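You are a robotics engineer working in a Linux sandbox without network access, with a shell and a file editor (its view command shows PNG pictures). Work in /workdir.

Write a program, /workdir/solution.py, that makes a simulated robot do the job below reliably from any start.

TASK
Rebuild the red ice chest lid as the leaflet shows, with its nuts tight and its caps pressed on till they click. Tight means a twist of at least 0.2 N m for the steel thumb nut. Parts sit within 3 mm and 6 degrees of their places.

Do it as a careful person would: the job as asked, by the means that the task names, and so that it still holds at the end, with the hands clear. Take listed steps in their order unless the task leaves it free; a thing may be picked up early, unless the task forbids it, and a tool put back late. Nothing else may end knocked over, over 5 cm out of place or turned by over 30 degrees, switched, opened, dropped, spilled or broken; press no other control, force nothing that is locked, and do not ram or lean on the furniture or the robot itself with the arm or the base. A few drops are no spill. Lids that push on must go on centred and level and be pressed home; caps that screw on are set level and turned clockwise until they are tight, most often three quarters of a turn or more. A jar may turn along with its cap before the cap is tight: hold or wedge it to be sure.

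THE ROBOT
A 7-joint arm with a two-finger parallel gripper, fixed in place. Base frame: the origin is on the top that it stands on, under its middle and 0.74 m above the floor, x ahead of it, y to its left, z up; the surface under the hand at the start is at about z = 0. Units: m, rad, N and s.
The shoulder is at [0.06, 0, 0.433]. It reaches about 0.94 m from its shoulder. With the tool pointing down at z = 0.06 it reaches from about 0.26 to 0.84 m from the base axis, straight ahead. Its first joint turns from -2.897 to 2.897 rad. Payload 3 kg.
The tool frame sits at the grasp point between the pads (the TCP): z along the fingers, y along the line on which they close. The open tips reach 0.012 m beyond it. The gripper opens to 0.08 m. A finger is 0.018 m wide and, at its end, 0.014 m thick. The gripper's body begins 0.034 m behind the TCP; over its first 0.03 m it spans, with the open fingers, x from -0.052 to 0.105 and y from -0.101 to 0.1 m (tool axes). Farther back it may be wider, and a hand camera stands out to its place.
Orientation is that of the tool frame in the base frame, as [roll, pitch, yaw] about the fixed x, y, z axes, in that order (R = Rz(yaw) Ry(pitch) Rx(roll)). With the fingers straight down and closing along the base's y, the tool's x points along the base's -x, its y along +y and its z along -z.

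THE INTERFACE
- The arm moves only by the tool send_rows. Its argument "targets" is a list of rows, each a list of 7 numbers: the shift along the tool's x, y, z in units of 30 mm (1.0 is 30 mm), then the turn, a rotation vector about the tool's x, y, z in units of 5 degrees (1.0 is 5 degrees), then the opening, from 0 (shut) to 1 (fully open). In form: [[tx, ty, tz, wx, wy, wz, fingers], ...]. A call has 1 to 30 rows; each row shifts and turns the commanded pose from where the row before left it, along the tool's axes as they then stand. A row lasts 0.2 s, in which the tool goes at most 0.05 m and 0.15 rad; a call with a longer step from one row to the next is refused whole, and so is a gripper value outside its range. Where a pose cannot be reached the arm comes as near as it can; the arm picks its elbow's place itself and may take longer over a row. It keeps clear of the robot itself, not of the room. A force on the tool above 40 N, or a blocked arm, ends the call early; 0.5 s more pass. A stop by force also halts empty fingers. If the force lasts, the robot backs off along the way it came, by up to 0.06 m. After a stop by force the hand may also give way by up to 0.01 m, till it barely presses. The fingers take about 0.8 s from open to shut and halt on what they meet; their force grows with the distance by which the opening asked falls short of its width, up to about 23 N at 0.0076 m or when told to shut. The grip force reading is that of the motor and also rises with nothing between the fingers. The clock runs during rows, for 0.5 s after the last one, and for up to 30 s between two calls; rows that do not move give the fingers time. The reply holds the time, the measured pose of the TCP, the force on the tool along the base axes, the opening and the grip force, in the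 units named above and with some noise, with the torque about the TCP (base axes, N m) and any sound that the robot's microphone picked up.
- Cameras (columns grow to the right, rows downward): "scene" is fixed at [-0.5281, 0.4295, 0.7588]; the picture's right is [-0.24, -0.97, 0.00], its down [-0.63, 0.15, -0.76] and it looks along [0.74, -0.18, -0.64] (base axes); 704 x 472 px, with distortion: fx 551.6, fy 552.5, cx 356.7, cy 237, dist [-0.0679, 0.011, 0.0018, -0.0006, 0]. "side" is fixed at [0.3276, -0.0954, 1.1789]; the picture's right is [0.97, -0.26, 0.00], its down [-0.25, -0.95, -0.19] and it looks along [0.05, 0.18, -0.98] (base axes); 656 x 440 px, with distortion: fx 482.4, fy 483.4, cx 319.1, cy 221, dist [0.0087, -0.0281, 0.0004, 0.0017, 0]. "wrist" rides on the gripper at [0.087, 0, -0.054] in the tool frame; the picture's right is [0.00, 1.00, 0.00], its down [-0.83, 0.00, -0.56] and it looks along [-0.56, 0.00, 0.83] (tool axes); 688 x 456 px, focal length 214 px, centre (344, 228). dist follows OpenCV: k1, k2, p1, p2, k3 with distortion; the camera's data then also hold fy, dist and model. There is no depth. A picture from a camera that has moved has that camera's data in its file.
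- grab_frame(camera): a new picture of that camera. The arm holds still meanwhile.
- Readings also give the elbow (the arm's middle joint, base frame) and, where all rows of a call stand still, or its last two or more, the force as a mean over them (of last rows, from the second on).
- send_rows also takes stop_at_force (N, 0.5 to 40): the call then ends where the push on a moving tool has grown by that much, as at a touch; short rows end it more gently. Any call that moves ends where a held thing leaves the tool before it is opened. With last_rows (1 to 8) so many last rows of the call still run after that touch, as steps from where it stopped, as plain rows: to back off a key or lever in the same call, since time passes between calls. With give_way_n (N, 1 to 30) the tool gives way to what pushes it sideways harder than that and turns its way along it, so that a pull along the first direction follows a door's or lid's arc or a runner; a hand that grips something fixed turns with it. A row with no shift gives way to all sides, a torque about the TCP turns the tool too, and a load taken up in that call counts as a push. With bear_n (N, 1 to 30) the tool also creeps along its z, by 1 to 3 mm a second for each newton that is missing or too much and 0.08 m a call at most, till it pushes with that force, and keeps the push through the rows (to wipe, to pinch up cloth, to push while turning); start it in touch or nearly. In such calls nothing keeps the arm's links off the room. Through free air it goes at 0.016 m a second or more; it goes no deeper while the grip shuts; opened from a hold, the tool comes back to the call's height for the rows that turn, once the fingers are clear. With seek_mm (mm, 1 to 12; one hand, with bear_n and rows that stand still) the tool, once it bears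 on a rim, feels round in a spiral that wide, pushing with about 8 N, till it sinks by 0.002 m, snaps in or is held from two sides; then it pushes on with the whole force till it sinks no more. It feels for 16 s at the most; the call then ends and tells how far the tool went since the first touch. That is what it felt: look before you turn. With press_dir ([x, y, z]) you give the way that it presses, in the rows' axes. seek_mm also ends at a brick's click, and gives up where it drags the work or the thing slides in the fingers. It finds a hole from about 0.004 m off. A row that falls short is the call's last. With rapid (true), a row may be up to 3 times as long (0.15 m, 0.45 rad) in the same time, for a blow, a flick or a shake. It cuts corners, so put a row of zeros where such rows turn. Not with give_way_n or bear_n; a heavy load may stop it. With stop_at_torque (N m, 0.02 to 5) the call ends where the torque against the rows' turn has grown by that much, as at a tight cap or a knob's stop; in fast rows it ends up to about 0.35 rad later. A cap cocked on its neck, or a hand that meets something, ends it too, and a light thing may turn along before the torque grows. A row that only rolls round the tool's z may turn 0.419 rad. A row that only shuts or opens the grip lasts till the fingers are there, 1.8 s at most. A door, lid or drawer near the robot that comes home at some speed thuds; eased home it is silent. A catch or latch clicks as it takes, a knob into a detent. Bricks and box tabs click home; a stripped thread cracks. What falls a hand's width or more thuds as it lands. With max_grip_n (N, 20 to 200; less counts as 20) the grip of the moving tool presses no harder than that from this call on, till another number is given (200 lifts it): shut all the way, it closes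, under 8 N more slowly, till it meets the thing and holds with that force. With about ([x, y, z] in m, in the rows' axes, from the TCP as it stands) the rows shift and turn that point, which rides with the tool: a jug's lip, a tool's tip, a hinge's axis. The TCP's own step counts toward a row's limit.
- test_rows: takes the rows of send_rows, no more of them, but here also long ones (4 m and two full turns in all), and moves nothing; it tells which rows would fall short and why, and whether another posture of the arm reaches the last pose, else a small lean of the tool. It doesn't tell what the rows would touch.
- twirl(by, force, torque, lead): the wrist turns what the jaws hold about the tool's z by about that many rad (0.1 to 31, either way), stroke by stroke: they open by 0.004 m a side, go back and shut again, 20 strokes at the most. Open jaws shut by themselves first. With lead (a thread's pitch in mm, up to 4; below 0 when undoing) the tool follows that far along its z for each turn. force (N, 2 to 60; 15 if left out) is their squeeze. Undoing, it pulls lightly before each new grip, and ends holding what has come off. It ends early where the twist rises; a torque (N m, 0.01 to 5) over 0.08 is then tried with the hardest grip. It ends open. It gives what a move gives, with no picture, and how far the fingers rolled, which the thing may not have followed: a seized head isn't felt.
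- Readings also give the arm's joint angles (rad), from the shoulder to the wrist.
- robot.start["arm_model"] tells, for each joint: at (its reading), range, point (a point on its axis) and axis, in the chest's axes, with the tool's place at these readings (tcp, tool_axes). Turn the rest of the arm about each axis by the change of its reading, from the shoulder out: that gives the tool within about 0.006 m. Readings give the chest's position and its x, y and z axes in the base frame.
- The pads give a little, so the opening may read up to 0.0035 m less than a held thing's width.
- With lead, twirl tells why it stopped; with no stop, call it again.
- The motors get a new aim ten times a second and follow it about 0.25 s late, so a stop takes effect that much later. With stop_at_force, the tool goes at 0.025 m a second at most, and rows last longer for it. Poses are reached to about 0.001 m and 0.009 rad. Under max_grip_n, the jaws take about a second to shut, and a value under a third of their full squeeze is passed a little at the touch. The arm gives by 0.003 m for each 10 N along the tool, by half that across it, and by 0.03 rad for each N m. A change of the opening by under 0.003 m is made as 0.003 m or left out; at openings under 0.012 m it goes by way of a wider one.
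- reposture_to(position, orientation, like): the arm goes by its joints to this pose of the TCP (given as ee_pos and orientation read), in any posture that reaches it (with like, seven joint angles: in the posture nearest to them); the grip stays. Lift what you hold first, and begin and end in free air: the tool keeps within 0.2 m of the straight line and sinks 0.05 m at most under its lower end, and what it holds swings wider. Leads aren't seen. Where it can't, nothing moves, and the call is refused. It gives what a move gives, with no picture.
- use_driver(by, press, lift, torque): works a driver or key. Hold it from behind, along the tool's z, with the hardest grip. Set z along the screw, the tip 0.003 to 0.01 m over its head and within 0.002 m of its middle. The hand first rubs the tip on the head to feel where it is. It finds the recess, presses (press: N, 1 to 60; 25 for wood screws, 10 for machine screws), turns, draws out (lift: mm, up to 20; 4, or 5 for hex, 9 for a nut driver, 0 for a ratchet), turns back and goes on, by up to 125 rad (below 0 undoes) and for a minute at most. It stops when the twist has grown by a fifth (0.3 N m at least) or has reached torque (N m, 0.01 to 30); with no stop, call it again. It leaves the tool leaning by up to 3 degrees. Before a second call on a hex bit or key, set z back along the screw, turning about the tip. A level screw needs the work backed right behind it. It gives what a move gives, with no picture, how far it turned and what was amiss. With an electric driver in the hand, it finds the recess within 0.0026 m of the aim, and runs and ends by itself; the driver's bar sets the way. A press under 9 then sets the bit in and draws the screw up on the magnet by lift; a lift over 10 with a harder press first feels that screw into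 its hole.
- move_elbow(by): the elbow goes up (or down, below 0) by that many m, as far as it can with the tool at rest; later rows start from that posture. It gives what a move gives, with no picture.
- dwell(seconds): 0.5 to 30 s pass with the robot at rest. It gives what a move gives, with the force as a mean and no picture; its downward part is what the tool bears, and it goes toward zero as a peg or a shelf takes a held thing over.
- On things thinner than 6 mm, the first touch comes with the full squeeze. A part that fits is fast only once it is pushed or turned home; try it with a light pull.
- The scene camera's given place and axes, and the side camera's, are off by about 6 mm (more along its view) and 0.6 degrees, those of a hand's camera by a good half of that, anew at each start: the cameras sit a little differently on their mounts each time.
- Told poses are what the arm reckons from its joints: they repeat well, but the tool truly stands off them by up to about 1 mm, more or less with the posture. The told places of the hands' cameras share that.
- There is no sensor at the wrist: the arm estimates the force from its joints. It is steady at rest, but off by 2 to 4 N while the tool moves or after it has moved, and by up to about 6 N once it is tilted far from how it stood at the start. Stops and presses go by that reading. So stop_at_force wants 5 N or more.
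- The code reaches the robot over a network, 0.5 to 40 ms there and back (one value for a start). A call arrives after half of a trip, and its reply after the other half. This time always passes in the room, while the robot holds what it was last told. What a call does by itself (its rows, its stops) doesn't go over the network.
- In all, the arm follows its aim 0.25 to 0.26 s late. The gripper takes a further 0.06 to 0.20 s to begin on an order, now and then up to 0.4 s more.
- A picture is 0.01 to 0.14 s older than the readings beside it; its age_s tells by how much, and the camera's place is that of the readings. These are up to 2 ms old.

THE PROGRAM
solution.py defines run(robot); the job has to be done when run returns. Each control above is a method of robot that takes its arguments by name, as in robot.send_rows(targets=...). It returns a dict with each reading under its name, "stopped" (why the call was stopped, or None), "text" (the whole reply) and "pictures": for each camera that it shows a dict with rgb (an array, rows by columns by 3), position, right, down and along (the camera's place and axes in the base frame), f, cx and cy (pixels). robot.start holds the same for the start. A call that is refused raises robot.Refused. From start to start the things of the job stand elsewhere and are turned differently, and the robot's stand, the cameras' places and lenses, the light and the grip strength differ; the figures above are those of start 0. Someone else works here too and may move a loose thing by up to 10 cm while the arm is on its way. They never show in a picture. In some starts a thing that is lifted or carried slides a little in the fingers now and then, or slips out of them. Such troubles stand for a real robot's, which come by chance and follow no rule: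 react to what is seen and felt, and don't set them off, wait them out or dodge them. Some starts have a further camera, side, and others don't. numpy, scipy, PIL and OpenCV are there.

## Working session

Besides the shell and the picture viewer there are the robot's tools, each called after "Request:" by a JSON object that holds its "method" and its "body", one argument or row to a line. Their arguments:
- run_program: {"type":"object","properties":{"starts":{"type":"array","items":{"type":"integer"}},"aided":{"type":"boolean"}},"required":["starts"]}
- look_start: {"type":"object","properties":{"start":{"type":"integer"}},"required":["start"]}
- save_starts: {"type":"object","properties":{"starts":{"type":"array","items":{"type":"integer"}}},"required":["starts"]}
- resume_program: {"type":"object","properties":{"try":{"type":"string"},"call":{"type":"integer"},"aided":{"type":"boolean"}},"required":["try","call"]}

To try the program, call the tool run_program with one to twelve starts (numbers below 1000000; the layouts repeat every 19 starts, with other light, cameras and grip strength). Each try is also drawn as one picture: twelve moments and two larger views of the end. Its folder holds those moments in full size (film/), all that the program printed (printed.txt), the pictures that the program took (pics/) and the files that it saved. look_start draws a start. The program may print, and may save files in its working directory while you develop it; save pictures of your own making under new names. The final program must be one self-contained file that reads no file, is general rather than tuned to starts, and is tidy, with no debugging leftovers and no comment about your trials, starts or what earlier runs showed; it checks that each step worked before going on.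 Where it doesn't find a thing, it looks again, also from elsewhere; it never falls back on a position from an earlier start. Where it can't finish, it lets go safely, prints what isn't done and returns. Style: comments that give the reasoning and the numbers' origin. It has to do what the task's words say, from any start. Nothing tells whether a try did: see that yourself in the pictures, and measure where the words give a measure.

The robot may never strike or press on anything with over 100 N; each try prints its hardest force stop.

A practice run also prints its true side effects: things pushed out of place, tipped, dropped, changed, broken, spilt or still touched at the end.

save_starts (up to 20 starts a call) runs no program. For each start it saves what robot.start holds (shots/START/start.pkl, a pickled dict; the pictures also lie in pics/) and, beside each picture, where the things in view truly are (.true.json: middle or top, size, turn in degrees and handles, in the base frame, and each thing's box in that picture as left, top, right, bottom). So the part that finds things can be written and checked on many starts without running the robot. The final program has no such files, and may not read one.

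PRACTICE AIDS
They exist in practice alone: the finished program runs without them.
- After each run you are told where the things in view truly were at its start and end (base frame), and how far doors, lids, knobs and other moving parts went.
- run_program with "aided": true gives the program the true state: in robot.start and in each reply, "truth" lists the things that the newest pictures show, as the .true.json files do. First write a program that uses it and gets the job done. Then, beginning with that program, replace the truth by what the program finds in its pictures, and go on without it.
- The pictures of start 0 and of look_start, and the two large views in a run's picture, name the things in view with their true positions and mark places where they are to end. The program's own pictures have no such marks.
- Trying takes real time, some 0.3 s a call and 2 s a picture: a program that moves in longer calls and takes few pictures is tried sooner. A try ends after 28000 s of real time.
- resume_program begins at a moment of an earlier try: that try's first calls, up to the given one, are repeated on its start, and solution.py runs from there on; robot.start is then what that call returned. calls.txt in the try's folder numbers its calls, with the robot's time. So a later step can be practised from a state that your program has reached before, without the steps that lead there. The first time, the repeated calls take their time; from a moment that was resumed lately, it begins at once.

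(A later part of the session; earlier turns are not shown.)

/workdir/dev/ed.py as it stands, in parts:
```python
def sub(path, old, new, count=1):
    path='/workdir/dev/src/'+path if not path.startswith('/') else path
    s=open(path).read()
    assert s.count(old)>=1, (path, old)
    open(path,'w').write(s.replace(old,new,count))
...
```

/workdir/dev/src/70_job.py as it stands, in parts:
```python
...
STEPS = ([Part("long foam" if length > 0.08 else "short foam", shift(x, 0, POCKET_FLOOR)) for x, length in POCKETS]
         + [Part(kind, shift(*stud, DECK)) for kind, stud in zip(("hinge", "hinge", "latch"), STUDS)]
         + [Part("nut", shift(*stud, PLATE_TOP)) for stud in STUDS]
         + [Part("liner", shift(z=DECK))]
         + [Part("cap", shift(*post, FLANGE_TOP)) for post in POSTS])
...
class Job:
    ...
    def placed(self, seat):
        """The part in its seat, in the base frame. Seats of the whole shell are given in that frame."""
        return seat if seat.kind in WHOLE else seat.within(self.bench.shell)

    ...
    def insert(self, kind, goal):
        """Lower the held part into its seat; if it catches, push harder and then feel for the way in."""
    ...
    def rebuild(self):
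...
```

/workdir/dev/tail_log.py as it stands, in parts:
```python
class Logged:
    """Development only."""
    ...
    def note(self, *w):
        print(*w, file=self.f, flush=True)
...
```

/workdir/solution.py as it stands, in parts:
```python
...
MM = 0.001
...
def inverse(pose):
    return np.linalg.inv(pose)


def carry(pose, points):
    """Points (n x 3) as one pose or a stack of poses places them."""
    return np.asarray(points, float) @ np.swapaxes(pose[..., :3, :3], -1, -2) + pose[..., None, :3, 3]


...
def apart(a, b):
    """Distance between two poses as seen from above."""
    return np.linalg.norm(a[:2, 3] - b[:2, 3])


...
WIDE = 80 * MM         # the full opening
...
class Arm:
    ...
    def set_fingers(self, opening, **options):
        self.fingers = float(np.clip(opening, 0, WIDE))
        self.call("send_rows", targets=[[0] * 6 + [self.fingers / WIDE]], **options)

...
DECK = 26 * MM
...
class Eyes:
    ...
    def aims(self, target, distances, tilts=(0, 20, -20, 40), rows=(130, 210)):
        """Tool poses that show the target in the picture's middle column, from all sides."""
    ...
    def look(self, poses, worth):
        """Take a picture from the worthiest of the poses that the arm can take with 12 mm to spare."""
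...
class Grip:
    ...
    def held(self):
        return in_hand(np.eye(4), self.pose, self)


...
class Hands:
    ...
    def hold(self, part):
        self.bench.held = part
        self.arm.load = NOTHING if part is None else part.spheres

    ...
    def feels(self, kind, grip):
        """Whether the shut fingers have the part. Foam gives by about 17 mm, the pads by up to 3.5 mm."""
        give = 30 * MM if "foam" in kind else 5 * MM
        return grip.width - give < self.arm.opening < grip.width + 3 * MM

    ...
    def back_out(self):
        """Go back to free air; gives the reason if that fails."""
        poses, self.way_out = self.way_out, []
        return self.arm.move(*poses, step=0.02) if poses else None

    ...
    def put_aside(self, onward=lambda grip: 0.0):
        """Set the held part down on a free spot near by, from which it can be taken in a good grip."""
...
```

```bash
cd /workdir; cat dev/src/60_hands.py
```

```text
# ---------------------------------------------------------------------------
# Picking parts up and setting them down.
# ---------------------------------------------------------------------------

def in_hand(part_pose, tool, grip):
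    """The part's pose in the tool frame once the pads have centred it and lie flat on it."""
    pose = inverse(tool) @ part_pose
    middle, axis = carry(pose, [grip.middle])[0], pose[:3, :3] @ grip.axis
    swing = np.cross(axis, (0, np.sign(axis[1]), 0))
    swing = unit(swing) * np.arcsin(np.linalg.norm(swing))
    return shift(middle[0], 0, middle[2]) @ turn(*swing) @ shift(*-middle) @ pose


class Grip:
    """A way to take a part that lies flat. It is given in mm and degrees, in the part's frame.

    The pads close at (x, y) on two faces `width` apart, the camera toward `yaw`, the lowest
    fingertip `tips` above the underside. For tight places the hand may lean back (`tilt`) or to
    the side (`roll`), or stand turned (`skew`) or off the middle (`aside`): closing then draws
    the light part into line. The price is 0 for the best grip, and under 1 for upright ones.
    """

    def __init__(self, x, y, tips, yaw, width, price, tilt=0, roll=0, skew=0, aside=0):
        attitude = turn(z=(yaw + skew) * DEG) @ DOWN @ turn(y=tilt * DEG) @ turn(x=roll * DEG)
        self.width = width * MM
        self.span = (width + 2 * abs(aside) + 30 * (abs(np.sin(roll * DEG)) + abs(np.sin(skew * DEG)))) * MM
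        corners = lattice((-FINGER, FINGER), (-self.span / 2 - 0.02, self.span / 2 + 0.02), (TIP,))
        self.middle = np.array([x, y, tips]) * MM - (0, 0, carry(attitude, corners)[:, 2].min())
        self.axis = turn(z=yaw * DEG)[:3, 1]
        self.pose = shift(*self.middle) @ attitude @ shift(y=aside * MM)
        self.price = (price + bool(tilt or roll) + abs(tilt) / 40 + abs(roll) / 12
                      + bool(skew or aside) + abs(skew) / 15 + abs(aside) / 16)

    @property
    def held(self):
        return in_hand(np.eye(4), self.pose, self)


@cache
def grips_for(kind):
    tilts, across, along = (0, 15, -15, 30, 43), (90, -90), (0, 180)
    if "foam" in kind:
        # 12 mm of the block between the pads, which is as much as will stand proud of the deck.
        ys = (0, -20, 20) if kind == "long foam" else (0, -10, 10)
        grips = [Grip(0, y, 17, yaw, 41, abs(y) / 60, tilt) for y, yaw, tilt in product(ys, across, tilts)]
        grips += [Grip(0, y, 17, yaw, 41, abs(y) / 60, tilt, aside=aside)
                  for y, yaw, tilt, aside in product(ys, across, (0, 20), (-8, 8, -16, 16))]
        grips += [Grip(0, y, tips, yaw, 41, abs(y) / 60, tilt, side * roll, aside=side * aside)
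                  for y, yaw, tilt, side, (tips, roll, aside) in
                  product(ys, across, (0, 25), (-1, 1), ((12, 10, 0), (12, 10, 12), (12, 10, -12), (6, 20, 0)))]
        if kind == "short foam":
            grips += [Grip(0, 0, 17, yaw, 64, 0.6, tilt) for yaw, tilt in product(along, tilts)]
        return grips
    if kind in ("hinge", "latch"):
        # By the ends of the row of holes, so that a push on the stud cannot tip the plate.
        if kind == "hinge":
            holds = [(0, 1, 90, 50, 0), (0, 9, 90, 50, 0.7), (0, 3.5, 0, 33, 1.5), (-18, 9, 0, 44, 1.5), (18, 9, 0, 44, 1.5)]
        else:
            holds = [(0, -1, 90, 52, 0), (0, -9, 90, 52, 0.7), (0, -11, 0, 48, 1.5)]
        return [Grip(x, y, 1.5, yaw + half, width, price, tilt, skew=skew)
                for (x, y, yaw, width, price), half, tilt, skew in product(holds, along, tilts, (0, -20, 20))]
    if kind == "liner":
        return [Grip(x, 0, 16.5, yaw, 17.4, abs(x) / 30, tilt) for x, yaw, tilt in product((0, -15, 15), along, tilts)]
    if kind == "shell":   # by the rib between the middle pockets
        return [Grip(0, y, 14, yaw, 16, abs(y) / 20, tilt) for y, yaw, tilt in product((0, -10, 10), across, tilts)]
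    if kind == "lid":     # by the liner's handle, across it or end to end
        return [Grip(0, y, 42.5, yaw, width, price, tilt) for y, yaws, width, price in ((0, along, 17.4, 0), (0, across, 70, 0.5))
                for yaw, tilt in product(yaws, tilts)]
    # At 9 mm the fingertips stay above the latch's hook beside a nut, and the liner's back beside a cap.
    width, yaws = 24 if kind == "nut" else 17.5, range(0, 360, 15)
    return ([Grip(0, 0, 9, yaw, width, 0, tilt) for yaw, tilt in product(yaws, tilts)]
            + [Grip(0, 0, 9, yaw, width, 1, tilt, aside=aside) for yaw, tilt, aside in product(yaws, (0, 30), (-20, 20))])


def part_edges(kind, screens=()):
    """For EdgeFit: the edges of a part that show in a view."""
    def edges(view, pose):
        rows = SHAPES[kind].edges(carry(inverse(pose), [view.eye])[0])
        return rows[view.shows(carry(pose, rows[:, 0]), screens)]
    return edges


def fit_part(views, part, doubt, screens=()):
    """Fit a part that lies flat within `doubt` of its pose."""
    swing = min(12 * DEG, doubt / part.shape.radius) if PERIOD[part.kind] else 0
    return EdgeFit(views, part_edges(part.kind, STAND + list(screens)), part.pose, (doubt, doubt, 0, 0, 0, swing))


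@dataclass(eq=False)
class Reach:
    """How to get at a part: the way leads along the fingers to the grip."""
    part: Part
    grip: Grip
    opening: float
    way: Way
    lift: Way = None   # the way by which the part could have come down


class Hands:
    """Takes and leaves parts."""

    HOVER = 0.075   # this far back from a grip, the part is in the middle of the hand's picture
    LIFT = 0.05     # carried this high, a part clears everything on the table or on the shell
    TOUCH = 6       # N; the force reading wanders by up to 4 N while the arm moves
    REGRIP = 8.0    # the price of a grip that has to be changed before the part can be mounted

    def __init__(self, arm, bench, eyes):
        self.arm, self.bench, self.eyes = arm, bench, eyes
        self.grip = None
        self.origin = None    # where the held part was taken from
        self.way_out = []     # tool poses that lead from the work back to free air
        self.doubted = None   # the pose of the part that last seemed to have moved under the hand

    def hold(self, part):
        self.bench.held = part
        self.arm.load = NOTHING if part is None else part.spheres

    def shut(self, kind):
        """Hard parts get the full grip, foam no more than it takes to hold it safely."""
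        self.arm.set_fingers(0, max_grip_n=22 if "foam" in kind else 200)

    def feels(self, kind, grip):
        """Whether the shut fingers have the part. Foam gives by about 17 mm, the pads by up to 3.5 mm."""
        give = 30 * MM if "foam" in kind else 5 * MM
        return grip.width - give < self.arm.opening < grip.width + 3 * MM

    def carefully(self, stopped=None):
        """Check a move that was made with a part in the hand."""
        kind = self.bench.held.kind
        if self.arm.dropped or not self.feels(kind, self.grip):
            raise Trouble(f"the {kind} slipped out of the fingers")
        if stopped:
            raise Trouble(f"a move with the {kind} was stopped: {stopped}")

    def back_out(self):
        """Go back to free air; gives the reason if that fails."""
        poses, self.way_out = self.way_out, []
        return self.arm.move(*poses, step=0.02) if poses else None

    # -- picking --

    def reaches(self, part, grips, boxes):
        """The free ways to those grips, with 7 mm beside each pad or, at a price, 3 mm."""
        own = part.boxes(-0.5 * MM) if PERIOD[part.kind] else []
        for span, (room, penalty) in product({grip.span for grip in grips}, ((14 * MM, 0), (6 * MM, 0.5))):
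            some, opening = [grip for grip in grips if grip.span == span], min(WIDE, span + room)
            ways = np.array([[part.pose @ grip.pose @ shift(z=-back) for back in (self.HOVER, 0.03, 0)] for grip in some])
            postures, costs = self.arm.postures(ways, opening, boxes + own)
            costs += penalty + 100 * np.maximum(0, 8 * MM - self.arm.hand_gap(ways[:, -1], opening, boxes, table=False))
            for grip, poses, posture, cost in zip(some, ways, postures, costs):
                if np.isfinite(cost):
                    yield Reach(part, grip, opening, Way(cost + grip.price, poses, posture))

    def lifting(self, held, tool, grip, boxes):
        """The way by which a part, gripped at this tool pose, could have come down."""
        return self.arm.way_in([tool], grip.width, boxes, held.spheres, self.LIFT)

    def plan_pick(self, part, onward=lambda grip: 0.0, ignoring=()):
        """The cheapest Reach for a part, or None. `onward` gives the cost of going on from a grip."""
        boxes, grips = self.bench.obstacles(part, *ignoring), grips_for(part.kind)
        best, enough = None, np.inf   # reaches that cost more than `enough` will hardly be better in all
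        for price in sorted({int(grip.price) for grip in grips}):
            if price > enough:
                break
            found = self.reaches(part, [grip for grip in grips if int(grip.price) == price], boxes)
            for reach in sorted(found, key=lambda reach: reach.way.cost):
                if reach.way.cost > enough:
                    break
                there, further = reach.way.cost, onward(reach.grip)
                reach.way.cost += further
                if best is None or reach.way.cost < best.way.cost:
                    reach.lift = self.lifting(Part(part.kind, reach.grip.held), reach.way.poses[-1], reach.grip, boxes)
                if reach.lift:
                    best, enough = reach, there + (further if further >= self.REGRIP else further / 2)
        return best

    def inspect(self, part, view):
        """Measure a part in a close view; the first time, try the kinds it may have been taken for."""
        if part.kind in WHOLE:
            pose = self.bench.shell_in(view, part.pose[:3, 3])
            if pose is None:
                self.eyes.follow_shell()
                raise Trouble("the shell had moved")
            part.pose = pose
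            return
        guesses = [part]
        if part.merit < 1:
            middle = part.box().frame
            for kind in next(rivals for rivals in RIVALS if part.kind in rivals):
                centre = Part(kind, np.eye(4)).box().frame[:3, 3]
                guesses += [Part(kind, middle @ turn(z=yaw) @ shift(-centre[0], -centre[1], -middle[2, 3]))
                            for yaw in ((0, np.pi) if PERIOD[kind] > np.pi else (0,)) if yaw or kind != part.kind]
        fits = [fit_part([view], guess, 8 * MM) for guess in guesses]
        best = np.argmax([fit.support + 0.06 * (guess is part) for fit, guess in zip(fits, guesses)])
        note("inspect", [(g.kind, round(f.support, 2), f.count) for g, f in zip(guesses, fits)], (fits[best].pose[:3, 3] - part.pose[:3, 3]) / MM)
        if fits[best].support < 0.45 or fits[best].count < 15:
            self.bench.discard(part)
            raise Missing(f"the {part.kind} is not where it was seen", part.pose)
        part.kind, part.pose, part.merit = guesses[best].kind, fits[best].pose, 1.0

    def has_moved(self, part):
        """A last look before closing: an oblong part may have slid along the pads unfelt."""
        if not PERIOD[part.kind] or part.kind in WHOLE or (
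                self.doubted is not None and differ(self.doubted, part.pose) < 3 * MM):
            return False
        fit = fit_part([self.eyes.snap()], part, 8 * MM)
        note("last look", round(fit.support, 2), fit.count, (fit.pose[:3, 3] - part.pose[:3, 3]) / MM)
        self.doubted = part.pose if fit.support < 0.3 or apart(fit.pose, part.pose) > 3 * MM else None
        return self.doubted is not None

    def pick(self, reach):
        """Look once more from above a part, take it and lift it. Gives False if it has to be planned anew."""
        arm, part, grip = self.arm, reach.part, reach.grip
        kind, hover, boxes = part.kind, reach.way.poses[0], self.bench.obstacles(part)
        arm.set_fingers(reach.opening)
        arm.travel(hover, reach.way.posture)
        self.inspect(part, self.eyes.snap())
        goal = part.pose @ grip.pose
        if not PERIOD[kind]:
            goal[:3, :3] = hover[:3, :3]
        if (part.kind != kind or differ(goal, reach.way.poses[-1]) > 0.03
                or arm.hand_gap(goal[None], reach.opening, boxes)[0] < -1.5 * MM):
            return False
        self.way_out = [goal @ shift(z=-self.HOVER)]
        stopped = arm.move(goal @ shift(z=-0.035))
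        for force in (self.TOUCH, 1.5 * self.TOUCH) * (not stopped):   # the first stop may be a false one
            stopped = arm.move(goal, stop_at_force=force)
            if not stopped:
                break
        if np.linalg.norm(arm.pose[:3, 3] - goal[:3, 3]) > 2.5 * MM:
            arm.vain.append(goal)
            raise Missing(f"the fingers did not get down to the {kind}", part.pose)
        if self.has_moved(part):
            self.back_out()
            return False
        self.shut(kind)
        if not self.feels(kind, grip):
            width = arm.opening
            arm.set_fingers(reach.opening)
            raise Missing(f"the fingers closed to {width / MM:.0f} mm on the {kind}", part.pose)
        self.bench.loose = [other for other in self.bench.loose if other is not part]
        self.grip, self.origin = grip, part.pose
        self.hold(Part(kind, in_hand(part.pose, arm.pose, grip), 1.0))
        if way := self.lifting(self.bench.held, arm.aim, grip, boxes):
            self.way_out = list(way.poses[-2::-1])
        self.carefully(self.back_out())
        return True

    def take(self, plan):
        """Pick what `plan()` gives, again if a close look changes the plan. Gives whether there was one."""
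        for _ in range(6):
            reach = plan()
            if reach is None or self.pick(reach):
                return reach is not None
        raise Trouble("a part would not lie still")

    # -- setting down --

    def plan_place(self, places, held, grip, prices=0.0):
        """The cheapest Way that sets the held part down in one of the poses, or None."""
        return self.arm.way_in([place @ inverse(held.pose) for place in places], min(WIDE, grip.width + 6 * MM),
                               self.bench.obstacles(held), held.spheres, self.LIFT, prices)

    def bring(self, way):
        """Carry the held part along a way until it is over the end."""
        self.arm.travel(way.poses[0], way.posture)
        self.way_out = list(way.poses[-2::-1])
        self.carefully(self.arm.move(*way.poses[1:-1], step=0.02))

    def let_go(self):
        self.arm.set_fingers(self.grip.width + 6 * MM)
        self.hold(None)

    def free_places(self, kind, yaws, boxes, margin):
        """Poses in which a part would lie on bare table, `margin` off the boxes."""
        body = SHAPES[kind].spheres
        body = body[body[:, 2] < 6 * MM]
        places = np.array([level(*spot[:2], heading(self.bench.frame) + yaw)
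                           for spot, yaw in product(self.eyes.table_points(0.03), yaws)])
        places = places[self.bench.is_table(carry(places, body[:, :3]))]
        return places[clearance(boxes + STAND, carry(places, body[:, :3]), body[:, 3]) > margin]

    def put_aside(self, onward=lambda grip: 0.0):
        """Set the held part down on a free spot near by, from which it can be taken in a good grip."""
        arm, bench, held = self.arm, self.bench, self.bench.held
        yaws = np.arange(0, 360, 30) * DEG
        places = self.free_places(held.kind, yaws if PERIOD[held.kind] else (0,), bench.obstacles() + bench.reserved, 0.015)
        spots = places[:, :3, 3]
        cramped = np.min([box.distance(spots + (0, 0, 0.08)) for box in bench.furniture() + STAND], 0)
        crowded = np.min([box.distance(spots) for box in bench.obstacles()], 0) - held.shape.radius
        price = (np.linalg.norm(spots[:, :2] - arm.pose[:2, 3], axis=1) + 10 * np.maximum(0, 0.03 - crowded)
                 + 10 * np.maximum(0, 0.125 - cramped)
                 + 10 * np.maximum(0, np.abs(np.linalg.norm(spots[:, :2] - AXIS, axis=1) - 0.48) - 0.18))
        # Each spot is tried in all its free turns; the place that the part came from comes last.
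        choices = [places[(spots == spot).all(1)] for spot in dict.fromkeys(map(tuple, spots[np.argsort(price)]))][:12]
        for choice in choices + [[self.origin]]:
            if not PERIOD[held.kind]:
                choice = [choice[0] @ turn(z=yaw) for yaw in yaws]
            way = self.plan_place(choice, held, self.grip)
            if way is None:
                continue
            part = Part(held.kind, choice[way.choice], 1.0)
            reach = self.plan_pick(part, onward)
            if apart(part.pose, self.origin) < MM or (reach and reach.way.cost < self.REGRIP):
                self.bring(way)
                self.carefully(arm.move(shift(z=8 * MM) @ way.poses[-1]))
                for _ in range(2):   # the first stop may be a false one
                    if arm.pose[2, 3] > way.poses[-1][2, 3] + 2 * MM:
                        arm.move(shift(z=-1 * MM) @ way.poses[-1], step=0.003, stop_at_force=self.TOUCH)
                        self.carefully()
                self.let_go()
                bench.leave(part)
                self.back_out()
                return
        raise Trouble(f"there is no free spot for the {held.kind}")

    def clear(self, areas, parts):
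        """Move parts out of the way, to places outside the areas."""
        kept = self.bench.reserved
        self.bench.reserved = kept + areas
        try:
            for part in parts:
                if self.take(lambda: self.plan_pick(part)):
                    self.put_aside()
        finally:
            self.bench.reserved = kept

    def make_way(self, reach):
        """Move the parts that block a Reach or the lift after it; gives whether there were any."""
        body = Part(reach.part.kind, reach.grip.held)
        lift = np.concatenate([np.linspace(a, b, 8) for a, b in zip(reach.lift.poses, reach.lift.poses[1:])])
        blockers = [part for part in self.bench.loose if part is not reach.part and min(
            self.arm.hand_gap(reach.way.poses, reach.opening, [part.box(3 * MM)], table=False).min(),
            self.arm.hand_gap(lift, reach.grip.width, [part.box(3 * MM)], body.spheres, table=False).min()) < 0]
        blockers = [part for part in blockers if self.plan_pick(part)]
        self.clear([body.within(pose).box(0.06) for pose in reach.lift.poses], blockers)
        return bool(blockers)
```

```bash
cd /workdir; cat dev/src/70_job.py; cat dev/tail_run.py dev/tail_log.py dev/build.sh dev/ed.py dev/lg.sh
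```

```text
# ---------------------------------------------------------------------------
# The leaflet's steps.
# ---------------------------------------------------------------------------

PLATE_TOP = DECK + 8 * MM    # of a hinge leaf or the latch catch on the deck
FLANGE_TOP = DECK + 4 * MM   # of the liner's ends
PITCH = 1 * MM               # of the studs' thread
THREAD = 5.7 * MM            # a nut that rests on its stud has this far to go

# The leaflet's order, with each part's seat in the shell's frame.
STEPS = ([Part("long foam" if length > 0.08 else "short foam", shift(x, 0, POCKET_FLOOR)) for x, length in POCKETS]
         + [Part(kind, shift(*stud, DECK)) for kind, stud in zip(("hinge", "hinge", "latch"), STUDS)]
         + [Part("nut", shift(*stud, PLATE_TOP)) for stud in STUDS]
         + [Part("liner", shift(z=DECK))]
         + [Part("cap", shift(*post, FLANGE_TOP)) for post in POSTS])


@dataclass
class Fit:
    """How a kind of part goes into its seat. Heights are in mm above the seat."""
    touch: float     # it first meets its pocket, stud or posts here,
    short: float     # is let go here,
    entered: float   # or here at the highest;
    face: float      # then the fingertips press on a face this high,
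    fingers: float   # this far apart,
    force: float     # with this force (N)


FOAM_FIT, PLATE_FIT = Fit(18, 3.5, 9, 30.5, 20, 6), Fit(17, 0, 4, 8, 12, 8)
FITS = {"long foam": FOAM_FIT, "short foam": FOAM_FIT, "hinge": PLATE_FIT, "latch": PLATE_FIT,
        "nut": Fit(9, THREAD / MM, 8, 18, 12, 6), "liner": Fit(17, 0, 12, 31, 0, 10), "cap": Fit(13, 3, 8, 17, 0, 25),
        "shell": Fit(12, 0, 8, 26, 0, 8), "lid": Fit(12, 0, 8, 57, 0, 8)}


class Job:
    def __init__(self, robot):
        self.bench = Bench()
        self.arm = Arm(robot, self.bench.obstacles)
        self.eyes = Eyes(self.arm, self.bench)
        self.hands = Hands(self.arm, self.bench, self.eyes)

    # -- planning --

    def placed(self, seat):
        """The part in its seat, in the base frame. Seats of the whole shell are given in that frame."""
        return seat if seat.kind in WHOLE else seat.within(self.bench.shell)

    def plan_mount(self, seat, held_pose, grip):
        """The cheapest Way that brings a part, held like this, to where it is let go; or None."""
        pose, prices = self.placed(seat).pose @ shift(z=FITS[seat.kind].short * MM), 0.0
        places = [pose @ turn(z=yaw) for yaw in np.arange(0, 2 * np.pi - 0.01, PERIOD[seat.kind] or 15 * DEG)]
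        if seat.kind == "nut":   # only an upright hand with 40 degrees of room can turn it
            if held_pose[2, 2] > -0.99:
                return None
            boxes, opening = self.bench.obstacles(), grip.width + 8 * MM
            postures, costs = self.arm.postures([[place @ inverse(held_pose)] for place in places], opening, boxes)
            rooms = [sum(self.arm.rolling_room(q, opening, boxes)) if np.isfinite(cost) else 0
                     for q, cost in zip(postures, costs)]
            prices = np.array([8 / min(room, 29) if room >= 4 else np.inf for room in rooms])
        return self.hands.plan_place(places, Part(seat.kind, held_pose), grip, prices)

    def onward(self, seat):
        """For Hands.plan_pick: what it costs to get to a seat with a part in a grip."""
        known = {}

        def cost(grip):
            key = tuple((grip.held if PERIOD[seat.kind] else grip.held[:, 2:]).round(3).ravel())
            if key not in known:
                way = self.plan_mount(seat, grip.held, grip)
                known[key] = way.cost if way else Hands.REGRIP
            return known[key]
        return cost

    def hardship(self, shell):
        """The cost of the worst seat, were the shell in this pose."""
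        bench, worst = self.bench, 0.0
        before = bench.shell, bench.mounted, bench.loose
        try:
            for count, seat in enumerate(STEPS):
                bench.shell, bench.mounted, bench.loose = shell, STEPS[:count], []
                onward, best = self.onward(seat), Hands.REGRIP
                for grip in sorted(grips_for(seat.kind), key=lambda grip: grip.price):
                    if best > max(worst, grip.price + 0.5) and grip.price < 3:
                        best = min(best, grip.price + onward(grip))
                note("hardship", seat.kind, round(best, 1))
                worst = max(worst, best)
                if worst >= Hands.REGRIP:
                    break
        finally:
            bench.shell, bench.mounted, bench.loose = before
        return worst

    def choose_site(self):
        """A place for the shell where the hand gets at every seat, with the fewest parts in the way."""
        bench = self.bench
        places = self.hands.free_places("shell", np.arange(0, 360, 45) * DEG, bench.obstacles(*bench.loose), 0.02)
        work = carry(places, np.c_[np.vstack([STUDS, POSTS]), np.full(7, 0.1)])
        cramped = np.min([box.distance(work) for box in bench.furniture() + STAND], (0, 2))
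        stretch = np.abs(np.linalg.norm(work[..., :2] - AXIS, axis=-1) - 0.5).max(1)
        spots = np.array([part.pose[:3, 3] for part in bench.loose])
        sizes = np.array([part.shape.radius for part in bench.loose])
        blocking = np.array([Part("shell", place).box(0.015).distance(spots) < sizes for place in places])
        price = (blocking @ (1 + 20 * sizes) + 60 * np.maximum(0, 0.125 - cramped) + 60 * np.maximum(0, stretch - 0.18)
                 + np.linalg.norm(places[:, :2, 3] - bench.nest[:2, 3], axis=1))
        loose, bench.loose = bench.loose, []
        try:
            for k in np.argsort(price)[:20]:
                moves = (("shell", bench.nest, places[k]), ("lid", places[k], bench.nest))
                reaches = (self.hands.plan_pick(Part(kind, start), self.onward(Part(kind, end))) for kind, start, end in moves)
                note("site", (inverse(bench.frame) @ places[k])[:2, 3], heading(inverse(bench.frame) @ places[k]) / DEG, price[k], blocking[k].sum())
                if all(reach and reach.way.cost < Hands.REGRIP for reach in reaches) and self.hardship(places[k]) < 4:
                    return Part("shell", places[k])
        finally:
            bench.loose = loose
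        raise Trouble("there is no place where the arm can work on the shell")

    # -- fetching --

    def candidates(self, kind):
        """The likeliest parts of a kind; failing those, unchecked ones that may have been taken amiss."""
        bench = self.bench
        if kind in WHOLE:
            return [Part(kind, bench.shell, 1.0)]
        parts = sorted([part for part in bench.loose if part.kind == kind], key=lambda part: -part.merit)
        parts = parts[:NEEDED[kind] - sum(part.kind == kind for part in bench.mounted)]
        rivals = next(rivals for rivals in RIVALS if kind in rivals)
        return parts or [part for part in bench.loose if part.kind in rivals and part.merit < 1]

    def plan_fetch(self, seat, onward):
        """The cheapest Reach for a part that suits the seat, once whatever blocks it is out of the way."""
        hands, bench = self.hands, self.bench
        while parts := self.candidates(seat.kind):
            reaches = [reach for part in parts
                       if (reach := hands.plan_pick(part, onward if part.kind == seat.kind else lambda grip: 0.0))]
            reach = min(reaches, key=lambda reach: reach.way.cost, default=None)
            if reach and reach.part.kind == seat.kind:
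                return reach
            if reach:
                self.arm.travel(reach.way.poses[0], reach.way.posture)
                hands.inspect(reach.part, self.eyes.snap())
                continue
            reach = next(filter(None, (hands.plan_pick(part, onward, bench.loose) for part in parts)), None)
            if not (reach and hands.make_way(reach)):
                raise Missing(f"no {seat.kind} can be reached", parts[0].pose)
        raise Missing(f"no {seat.kind} is known")

    def fetch(self, seat):
        """Get a part into the hand; gives the Way to its seat."""
        hands = self.hands
        for _ in range(3):
            onward = self.onward(seat)
            hands.take(lambda: self.plan_fetch(seat, onward))
            if way := self.plan_mount(seat, self.bench.held.pose, hands.grip):
                return way
            hands.put_aside(onward)
        raise Trouble(f"the {seat.kind}'s seat is out of reach")

    # -- mounting --

    def line_up(self, seat, way):
        """Bring the held part over its seat. Gives the tool's pose in which it is to be let go."""
        bench = self.bench
        for _ in range(2):
            self.hands.bring(way)
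            if seat.kind in WHOLE:
                return way.poses[-1], np.eye(4)
            shell = bench.shell_in(self.eyes.snap(), self.placed(seat).pose[:3, 3])
            if shell is not None:
                change = shell @ inverse(bench.shell)
                return change @ way.poses[-1], change
            self.hands.carefully(self.hands.back_out())
            before = bench.shell
            self.eyes.follow_shell()
            way = self.plan_mount(seat, bench.held.pose, self.hands.grip)
            if way is None:
                raise Trouble(f"the {seat.kind}'s seat is out of reach")
        self.hands.bring(way)
        return way.poses[-1], np.eye(4)

    def insert(self, kind, goal):
        """Lower the held part into its seat; if it catches, push harder and then feel for the way in."""
        arm, hands, fit = self.arm, self.hands, FITS[kind]

        def height():
            hands.carefully()
            note("down", (arm.pose[:3, 3] - goal[:3, 3]) / MM)
            return (arm.pose[2, 3] - goal[2, 3]) / MM

        above = min((fit.touch - fit.short + 4) * MM, arm.aim[2, 3] - goal[2, 3])
        hands.carefully(arm.move(shift(z=above) @ goal, step=0.015))
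        end = goal if kind == "cap" or "foam" in kind else shift(z=-1.5 * MM) @ goal
        arm.move(end, step=0.003, stop_at_force=Hands.TOUCH)
        if height() > 1.5:
            arm.move(shift(z=2 * MM) @ arm.aim)
            arm.move(end, step=0.003, stop_at_force=10)
        for radius in (3, 6):
            if height() > 2:
                arm.call("send_rows", targets=[[0] * 6 + [arm.fingers / WIDE]] * 5, bear_n=10, seek_mm=radius,
                         press_dir=(-arm.pose[2, :3]).tolist())
                arm.aim = arm.pose
        if not -6 < height() < fit.entered - fit.short:
            raise Trouble(f"the {kind} did not go into its seat")

    def press(self, part, force):
        """Press on a part with the fingertips; gives how far it stands above its seat, in mm."""
        arm, fit = self.arm, FITS[part.kind]
        top = carry(part.pose, [(0, 0, fit.face * MM)])[0]
        lowest = carry(arm.aim, [(-FINGER * np.clip(arm.aim[2, 0] / 0.1, -1, 1), 0, TIP)])[0]
        clear = shift(z=top[2] + (fit.entered + 3) * MM - lowest[2]) @ arm.aim
        # As near the middle of the face as the robot's stand allows.
        starts = np.array([shift(*(top - lowest)[:2] * share) @ clear for share in (1, 0.75, 0.5, 0.25, 0)])
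        start = starts[np.argmax(np.append(arm.hand_gap(starts[:-1], fit.fingers * MM, []) > 0, True))]
        arm.move(clear)
        arm.set_fingers(fit.fingers * MM)
        arm.move(start)
        goal = shift(z=-(fit.entered + 3) * MM) @ start
        # The arm gives by 0.3 mm for each newton, so the rows have to aim that much deeper.
        for _ in range(2):
            arm.move(shift(z=-(0.4 * force - 0.4) * MM) @ goal, step=0.002, stop_at_force=force)
            height = (arm.pose[2, 3] - goal[2, 3]) / MM
            note("pressed", (arm.pose[:3, 3] - goal[:3, 3]) / MM)
            if height < 1.8:
                break
            force *= 1.4
        arm.move(clear)
        return height

    def turning_room(self, opening):
        """How far the hand can roll back and forth round a nut, 290 degrees in all at most."""
        arm, step, ends = self.arm, 10 * DEG, []
        for way, count in zip((-1, 1), arm.rolling_room(arm.joints, opening, self.bench.obstacles())):
            low, high = 0, count + 1   # the robot knows best where its own body stops it
            while high - low > 1:
                middle = count if high > count else (low + high) // 2
                low, high = (middle, high) if arm.can_roll(way * middle * step) else (low, middle)
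            ends.append(way * low * step)
        excess = max(0, ends[1] - ends[0] - 290 * DEG)
        return ends[0] + excess / 2, ends[1] - excess / 2

    def screw_down(self, goal):
        """Turn the nut stroke by stroke until the twist at the wrist shows that it is tight."""
        arm, hands = self.arm, self.hands
        opening, start = hands.grip.width + 8 * MM, arm.aim
        back, forth = self.turning_room(opening)
        note("room", back / DEG, forth / DEG)
        if forth - back < 25 * DEG:
            arm.vain.append(goal)
            raise Trouble("the hand has no room to turn the nut")
        hands.hold(None)
        angle, turns, firm = 0.0, 0.0, []

        def roll_to(target, sink=0.0, **options):
            nonlocal angle
            stopped = arm.roll(target - angle, sink, **options)
            if stopped:   # rows turn one way only, so the angle lies between the two ends
                low = min(angle, target) - 0.3
                target = low + (heading(inverse(start) @ arm.aim) - low) % (2 * np.pi)
            angle = target
            return stopped

        # The thread catches within a turn, and the fingers slip a little. The joints' friction can
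        # pass for a twist in one stroke, but hardly in two out of three.
        for least in THREAD / PITCH + np.array([1.6, 3, 5]):
            for _ in range(120):
                arm.set_fingers(opening)
                roll_to(back, arm.aim[2, 3] - goal[2, 3] + min(turns * PITCH, THREAD - 1 * MM))
                hands.shut("nut")
                if not hands.feels("nut", hands.grip):
                    raise Missing("the nut came off its stud", arm.pose)
                before = angle
                firm.append(bool(roll_to(forth, stop_at_torque=0.3)))
                turns += (angle - before) / (2 * np.pi)
                if turns > least + 1 or (turns > least and sum(firm[-3:]) >= 2):
                    break
            arm.set_fingers(opening)
            roll_to((back + forth) / 2)
            arm.call("twirl", by=min(0.5, (forth - back) / 2), force=25, torque=0.22, lead=PITCH / MM)
            arm.aim, arm.fingers = arm.pose, arm.opening
            angle += wrap(heading(inverse(start) @ arm.aim) - angle)
            note("turns", turns, firm)
            if arm.told("rose to the torque"):
                break
        else:
            say("a nut did not show its twist")
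        arm.set_fingers(opening)
        roll_to(0.0)

    def is_seated(self, seat, views):
        """Whether the pictures show the part in its seat, to the task's 3 mm and 6 degrees."""
        bench, part = self.bench, self.placed(seat)
        deck = Box(SHELL_SIZE * (-1, -1, 0), SHELL_SIZE - (0, 0, 1 * MM), bench.shell)
        fit = fit_part(views, part, 4 * MM, [deck])
        change = inverse(part.pose) @ fit.pose
        note("verify", seat.kind, round(fit.support, 2), fit.count, change[:2, 3] / MM, heading(change) / DEG)
        return fit.support > 0.45 and fit.count > 15 and apart(fit.pose, part.pose) < 3 * MM and abs(heading(change)) < 6 * DEG

    def install(self, seat, way):
        arm, hands, bench = self.arm, self.hands, self.bench
        goal, change = self.line_up(seat, way)
        self.insert(seat.kind, goal)
        part = self.placed(seat).within(change)
        part.pose[:2, 3] += (arm.pose[:2, 3] - goal[:2, 3]) * (apart(arm.pose, goal) > 1.5 * MM)
        if seat.kind == "nut":
            self.screw_down(goal)
        else:
            hands.let_go()
        if seat.kind in WHOLE:
            bench.shell = seat.pose
        snaps = arm.snaps
        height = self.press(part, FITS[seat.kind].force)
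        arm.set_fingers(hands.grip.width + 6 * MM)
        hands.back_out()
        if abs(height) > 3 and arm.snaps == snaps:
            raise Missing(f"the {seat.kind} stands {height:.0f} mm off its seat", part.pose)
        if seat.kind in WHOLE:
            self.eyes.follow_shell()
            return
        bench.mounted.append(seat)
        if seat.kind == "nut" or not self.is_seated(seat, [self.eyes.snap()]):
            views = self.eyes.follow_shell()
            if not self.is_seated(seat, views):
                pose = self.placed(seat).pose
                if not self.is_seated(seat, self.eyes.look_round(pose[:3, 3], pose[None, :3, 3], (0.12, 0.12))):
                    bench.mounted.remove(seat)
                    raise Missing(f"the {seat.kind} does not show in its seat", pose)

    def recover(self, trouble, seat):
        """Get the hand free and empty, and look for whatever has gone astray."""
        arm, hands, bench = self.arm, self.hands, self.bench
        lost = trouble.place if isinstance(trouble, Missing) else None
        if bench.held and not hands.feels(bench.held.kind, hands.grip):
            lost = arm.pose @ bench.held.pose
            hands.hold(None)
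        hands.back_out()
        if bench.held:
            hands.carefully()
            hands.put_aside(self.onward(seat) if bench.held.kind == seat.kind else lambda grip: 0.0)
        elif seat.kind in WHOLE:
            arm.set_fingers(WIDE)
            if lost is not None:
                bench.shell = level(*lost[:2, 3], heading(lost))
            self.eyes.follow_shell()
        elif lost is not None:
            arm.set_fingers(WIDE)
            self.eyes.search(lost[:3, 3])
        elif isinstance(trouble, Missing):
            arm.set_fingers(WIDE)
            self.eyes.survey([])

    def persist(self, seat, step):
        """Do a step for a seat, and after any trouble tidy up and try again."""
        trouble = None
        for _ in range(10):
            try:
                if trouble:
                    self.recover(trouble, seat)
                return step()
            except Trouble as caught:
                trouble = caught
                say(f"{trouble}; trying again")
        raise trouble

    def mount(self, seat):
        note("=====", seat.kind)
        self.persist(seat, lambda: self.install(seat, self.fetch(seat)))

    def rebuild(self):
        bench = self.bench
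        self.eyes.find_shell()
        self.eyes.survey(self.eyes.views)
        bench.reserved.append(Part("lid", bench.nest).box(0.02))
        cramped = self.hardship(bench.nest) >= Hands.REGRIP
        if cramped:
            site = self.choose_site()
            area = site.box(0.015)
            bench.reserved.append(area)
            self.persist(STEPS[0], lambda: self.hands.clear([], [
                part for part in bench.loose if area.distance(part.pose[:3, 3]) < part.shape.radius]))
            self.mount(site)
        for seat in STEPS:
            self.mount(seat)
        if cramped:
            self.mount(Part("lid", bench.nest))


def run(robot):
    import pickle, time, traceback
    robot = Logged(robot); job = Job(robot); robot.job = job
    def dump(name):
        pickle.dump(dict(pics=robot.pics, mount=job.eyes.mount, shell=job.bench.shell, deck=job.eyes.deck_colour, lens=job.eyes.lens.pose), open(name, "wb"))
    try:
        job.look_round()
        for seat in STEPS:
            note("=====", seat.kind, round(time.process_time()))
            job.mount(seat)
            for t in robot.truth or []:
                c = carry(inverse(job.bench.shell @ seat.pose), [t["centre"]])[0]
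                if np.linalg.norm(c) < 0.03 and seat.kind.split()[0] in t["name"]: note("TRUTH", t["name"], c / MM, t["yaw"], t["tilt"], t["foot_top_z"])
        say("ALL DONE")
    except Trouble as e:
        say("GAVE UP", e)
    finally:
        dump("state.pkl")
class Logged:
    """Development only."""
    PLAIN = ("t", "ee_pos", "orientation", "force", "mean force", "ft_torque", "opening", "gripper_force", "joint angles", "elbow", "chest position", "chest axes", "joints allow a turn about the tool's z of")
    def __init__(self, robot):
        self.r = robot; self.start = robot.start; self.Refused = robot.Refused; self.n = 0
        self.f = open("log.txt", "w"); self.pics = []; self.last = robot.start; self.truth = robot.start.get("truth")
        global say, LOG, note
        np.set_printoptions(suppress=True, precision=2, linewidth=200)
        note = lambda *w: self.note('#', *w)
        LOG = self
        def say(*w):
            print(*w); self.note("## ", *w)
    def note(self, *w):
        print(*w, file=self.f, flush=True)
    def __getattr__(self, name):
        def call(**k):
            self.n += 1
            short = {a: (np.round(np.sum(b, 0)[:6] * [30, 30, 30, 5, 5, 5], 1).tolist() + [round(b[-1][6] * 80, 1), len(b)] if a == "targets" else np.round(b, 3).tolist() if isinstance(b, (list, float)) else b) for a, b in k.items() if a not in ("like", "orientation")}
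            try:
                r = getattr(self.r, name)(**k)
            except self.Refused as e:
                self.note(self.n, name, k if name == "reposture_to" else short, "REFUSED", e); raise
            if name == "grab_frame":
                self.truth = r.get("truth"); self.note(self.n, name, "pic", len(self.pics))
                self.pics.append(dict(n=self.n, truth=self.truth, reading={a: self.last[a] for a in ("ee_pos", "orientation", "opening")}, held=(lambda h: h and (h.kind, h.pose))(self.__dict__.get("job") and self.job.hands.held), shell=self.__dict__.get("job") and self.job.bench.shell))
            elif "ee_pos" in r:
                self.last = r
                extra = " | ".join(l for l in r["text"].split("\n") if l and l.split(":")[0] not in self.PLAIN)
                self.note(self.n, f"t{r['t']:.0f}", name, *short.values(), "->", r["ee_pos"], "F", r.get("mean force", r["force"]), "T", r["ft_torque"], "op", r["opening"], r["gripper_force"], *(["q", np.round(r["joint angles"], 2).tolist()] if name == "reposture_to" else []), "<<" + extra + ">>" if extra else "")
            else:
                self.note(self.n, name, *short.values(), r["text"][:200])
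            job = self.__dict__.get("job")
            if job and job.hands.held and r.get("truth") and "ee_pos" in r:
                held = job.hands.held
                T = shift(*r["ee_pos"]); T[:3, :3] = Rotation.from_euler("xyz", r["orientation"]).as_matrix()
                c = (T @ held.box().frame)[:3, 3]
                ts = [t for t in r["truth"] if held.kind.split()[0] in t["name"]]
                if ts:
                    t = min(ts, key=lambda t: np.linalg.norm(t["centre"] - c))
                    self.note("   inhand", (T[:3, :3].T @ (t["centre"] - c) / MM).round(1), "yaw", round(wrap(t["yaw"] * DEG - heading(T @ held.pose), np.pi) / DEG, 1), "tilt", t["tilt"])
            return r
        return call
#!/bin/bash
# build.sh [tail.py ...] : concatenates the sources (and optional development tails) into solution.py
cd /workdir; cat dev/src/*.py > dev/sol.py; cat dev/sol.py "$@" > solution.py; python3 -c "import ast;ast.parse(open('solution.py').read())"
def sub(path, old, new, count=1):
    path='/workdir/dev/src/'+path if not path.startswith('/') else path
    s=open(path).read()
    assert s.count(old)>=1, (path, old)
    open(path,'w').write(s.replace(old,new,count))
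def between(path, a, b, new):
    path='/workdir/dev/src/'+path
    s=open(path).read(); i=s.index(a); j=s.index(b,i) if b else len(s)
    open(path,'w').write(s[:i]+new+s[j:])
#!/bin/bash
# lg.sh run from to : shows calls from..to of a log
python3 - "$@" <<'P'
import sys,re
run,a,b=sys.argv[1],int(sys.argv[2]),int(sys.argv[3]); n=0
for l in open(f'/workdir/runs/{run}/log.txt'):
    m=re.match(r'(\d+) ',l)
    if m: n=int(m.group(1))
    if a<=n<=b:
        l=re.sub(r'-?\d+\.\d{5,}(e-\d+)?', lambda m: '%.3f'%float(m.group()), l.rstrip())
        l=l.replace("the commanded pose now lies on the row's line, as far along as the tool got","").replace("the force on the tool changed by as much as was asked","FORCE").replace("the commanded pose is now the measured one","").replace("send_rows","rows").replace("reposture_to","repo").replace(", ",",")
        print(l[:260])
P
```

```bash
cd /workdir; cat > dev/src/80_run.py <<'E'
    def finish(self):
        """Leave the hand empty, open and well clear of the work."""
        arm, hands, bench = self.arm, self.hands, self.bench
        hands.back_out()
        if bench.held and hands.feels(bench.held.kind, hands.grip):
            hands.put_aside()
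        hands.hold(None)
        arm.set_fingers(WIDE)
        if bench.shell is not None:
            poses = self.eyes.aims((*bench.shell[:2, 3], DECK), (0.32,))
            self.eyes.look(poses, np.maximum(poses[:, 2, 3] - 0.18, 0))

    def undone(self):
        left = [seat.kind for seat in STEPS if seat not in self.bench.mounted]
        away = self.bench.shell is not None and apart(self.bench.shell, self.bench.nest) > 0.01
        return left + ["the lid back in its nest"] * away


def run(robot):
    job = Job(robot)
    try:
        job.rebuild()
    except Trouble as trouble:
        print(f"Stopped, because {trouble}. Not done: {', '.join(job.undone()) or 'the last check'}.")
    else:
        print("The lid is rebuilt.")
    try:
        job.finish()
    except Trouble as trouble:
        print(f"The hand could not withdraw: {trouble}.")
E
sed -i 's/job.hands.held/job.bench.held/g' dev/tail_log.py
cat > dev/tail_run.py <<'E'


_run, _init, _mount = run, Job.__init__, Job.mount
def run(robot):
    import pickle, time, traceback
    robot = Logged(robot)
    def init(self, r):
        _init(self, r); robot.job = self
    def mount(self, seat):
        note("=====", seat.kind, "cpu", round(time.process_time()))
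        _mount(self, seat)
        for t in robot.truth or []:
            c = carry(inverse(self.placed(seat).pose), [t["centre"]])[0]
            if np.linalg.norm(c) < 0.03 and seat.kind.split()[0] in t["name"]: note("TRUTH", t["name"], c / MM, t["yaw"], t["tilt"], t["foot_top_z"])
    Job.__init__, Job.mount = init, mount
    try:
        _run(robot)
    except Exception:
        note(traceback.format_exc()); raise
    finally:
        job = robot.job
        pickle.dump(dict(pics=robot.pics, mount=job.eyes.mount, shell=job.bench.shell, deck=job.eyes.deck_colour, lens=job.eyes.lens.pose), open("state.pkl", "wb"))
E
python3 - <<'E'
import sys; sys.path.insert(0,'dev')
from ed import *
sub('70_job.py','''        note("=====", seat.kind)
''','')
s=open('/workdir/dev/src/70_job.py').read().rstrip('\n')+'\n\n'
open('/workdir/dev/src/70_job.py','w').write(s)
E
bash dev/build.sh dev/tail_log.py dev/tail_run.py; python3 -m pyflakes solution.py 2>/dev/null | head; cat dev/t_pick.py; cat /tmp/dbg.py
```

```text
from t_lay import *
import sol
class R:
    class Refused(Exception): pass
LEAF={14:(-0.015,0.335,0),15:(0.023,0.317,0),0:(-0.015,0.329,0),1:(0.006,0.338,0),3:(-0.003,0.336,0),4:(0.01,0.336,0),6:(-0.067,0.316,3),9:(-0.042,0.317,0),10:(0.01,0.333,-1),17:(-0.022,0.334,0),18:(-0.005,0.331,0)}
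def world(n):
    r=R(); r.start=pickle.load(open(f'/workdir/shots/{n}/start.pkl','rb')); pose=LAY[n]
    job=Job(r); b=job.bench; b.frame=b.nest=b.shell=level(pose[0],pose[1],pose[2]*DEG); b.bounds=[0.62,-0.375,0.43]
    x,y,a=LEAF.get(n,(0,0.332,0)); b.leaflet=b.frame@level(x,y,a*DEG)@shift(y=-0.0965)
    b.loose=[Part(KIND[t['name']],true_pose(t),1) for t in things(n) if t['name'] in KIND]
    X,Y=np.meshgrid(b.LINE,b.LINE); b.wood=(X<0.62)&(X>-0.8)&(Y>-0.375)&(Y<0.43)
    return job
def desc(r):
    g=r.grip; T=g.pose; a=T[:3,:3].T@g.axis
    return f"{r.part.kind} r={np.linalg.norm(r.part.pose[:2,3]-AXIS):.2f} cost={r.way.cost:.1f} price={g.price:.1f} lean={np.degrees(np.arccos(-T[2,2])):.0f} span={g.span*1e3:.0f}/{g.width*1e3:.0f} q3={r.way.posture[2]:.1f} q5={r.way.posture[4]:.1f} q6={r.way.posture[5]:.1f}"
if __name__=='__main__':
  for n in map(int,sys.argv[1:]):
    job=world(n); b=job.bench; out=[]; t0=time.time()
    h=job.hardship(b.nest); out.append(f"hardship {h:.1f} {time.time()-t0:.0f}s")
    if h>=Hands.REGRIP:
        sol.note=lambda *w: out.append(' '.join(map(str,w))) if w[0]=='site' else None
        try:
            site=job.choose_site(); sh=Part("shell",b.shell); r=job.hands.plan_pick(sh,job.onward(site)); r2=job.hands.plan_pick(sh,job.onward(site),b.loose); out.append(f"site {time.time()-t0:.0f}s {r and desc(r)} | {desc(r2)} lift {carry(inverse(b.shell),r2.lift.poses[:,:3,3]).round(3).tolist()}")
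            b.shell=site.pose; l=b.loose; b.loose=[]; r=job.hands.plan_pick(Part("lid",b.shell),job.onward(Part("lid",b.nest))); b.loose=l; out.append(desc(r))
        except Trouble as e: out.append(str(e))
        sol.note=lambda *w: None
    for seat in STEPS:
        t0=time.time(); onward=job.onward(seat)
        parts=[p for p in b.loose if p.kind==seat.kind]
        plans=[pl for p in parts if (pl:=job.hands.plan_pick(p,onward))]
        if not plans:
            p=parts[0]; pl=job.hands.plan_pick(p,onward,b.loose)
            out.append(f"!!{seat.kind}@{(inverse(b.frame)@p.pose)[:2,3].round(3)} r={np.linalg.norm(p.pose[:2,3]-AXIS):.2f} ignoring: {pl and desc(pl)}"); b.loose.remove(p)
        else:
            pl=min(plans,key=lambda i:i.way.cost); b.loose.remove(pl.part)
            if pl.way.cost>3 or time.time()-t0>10: out.append(desc(pl)+f" {time.time()-t0:.0f}s")
        b.mounted.append(seat)
    print(n,*out,sep='\n     ',flush=True)
import sys; sys.path.insert(0,'/workdir/dev')
from t_pick import *
for n,kind in ((9,'nut'),(12,'cap'),(3,'shell'),(5,'shell'),(3,'lid'),(5,'lid')):
    job=world(n); b=job.bench; arm=job.arm; H=job.hands
    if kind in WHOLE: p=Part(kind,b.shell); b.loose=[]
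    else:
        p=min([p for p in b.loose if p.kind==kind],key=lambda p:np.linalg.norm(p.pose[:2,3]-AXIS)); b.loose=[p]
        b.mounted=STEPS[:9] if kind=='nut' else STEPS[:11]
    print(n,kind,p.pose[:2,3]*1e3)
    R=sorted(H.reaches(p,grips_for(kind),b.obstacles(p)),key=lambda r:r.way.cost)
    for r in R[:6]:
        w=H.lifting(Part(kind,r.grip.held),r.way.poses[-1],r.grip,b.obstacles(p))
        print('   ',desc(r),w and (w.cost,carry(inverse(b.shell),w.poses[:,:3,3]).round(3).tolist()))
    if not R:
        G=grips_for(kind); T=np.array([p.pose@g.pose for g in G]); gaps=np.array([arm.hand_gap(t[None],g.span+0.006,b.obstacles(p),table=False)[0] for t,g in zip(T,G)])
        for k in np.argsort(-gaps)[:5]:
            q,ok=arm.kinematics.solve(np.tile(T[k],(7,1,1)),arm.kinematics.seeds(T[k]),60)
            print('   gap',gaps[k]*1e3,'price',G[k].price,'z',T[k][:3,2],'x',T[k][:3,0],'ik',ok.sum(),arm.gap(q[ok],G[k].span,b.obstacles(p))*1e3)
```

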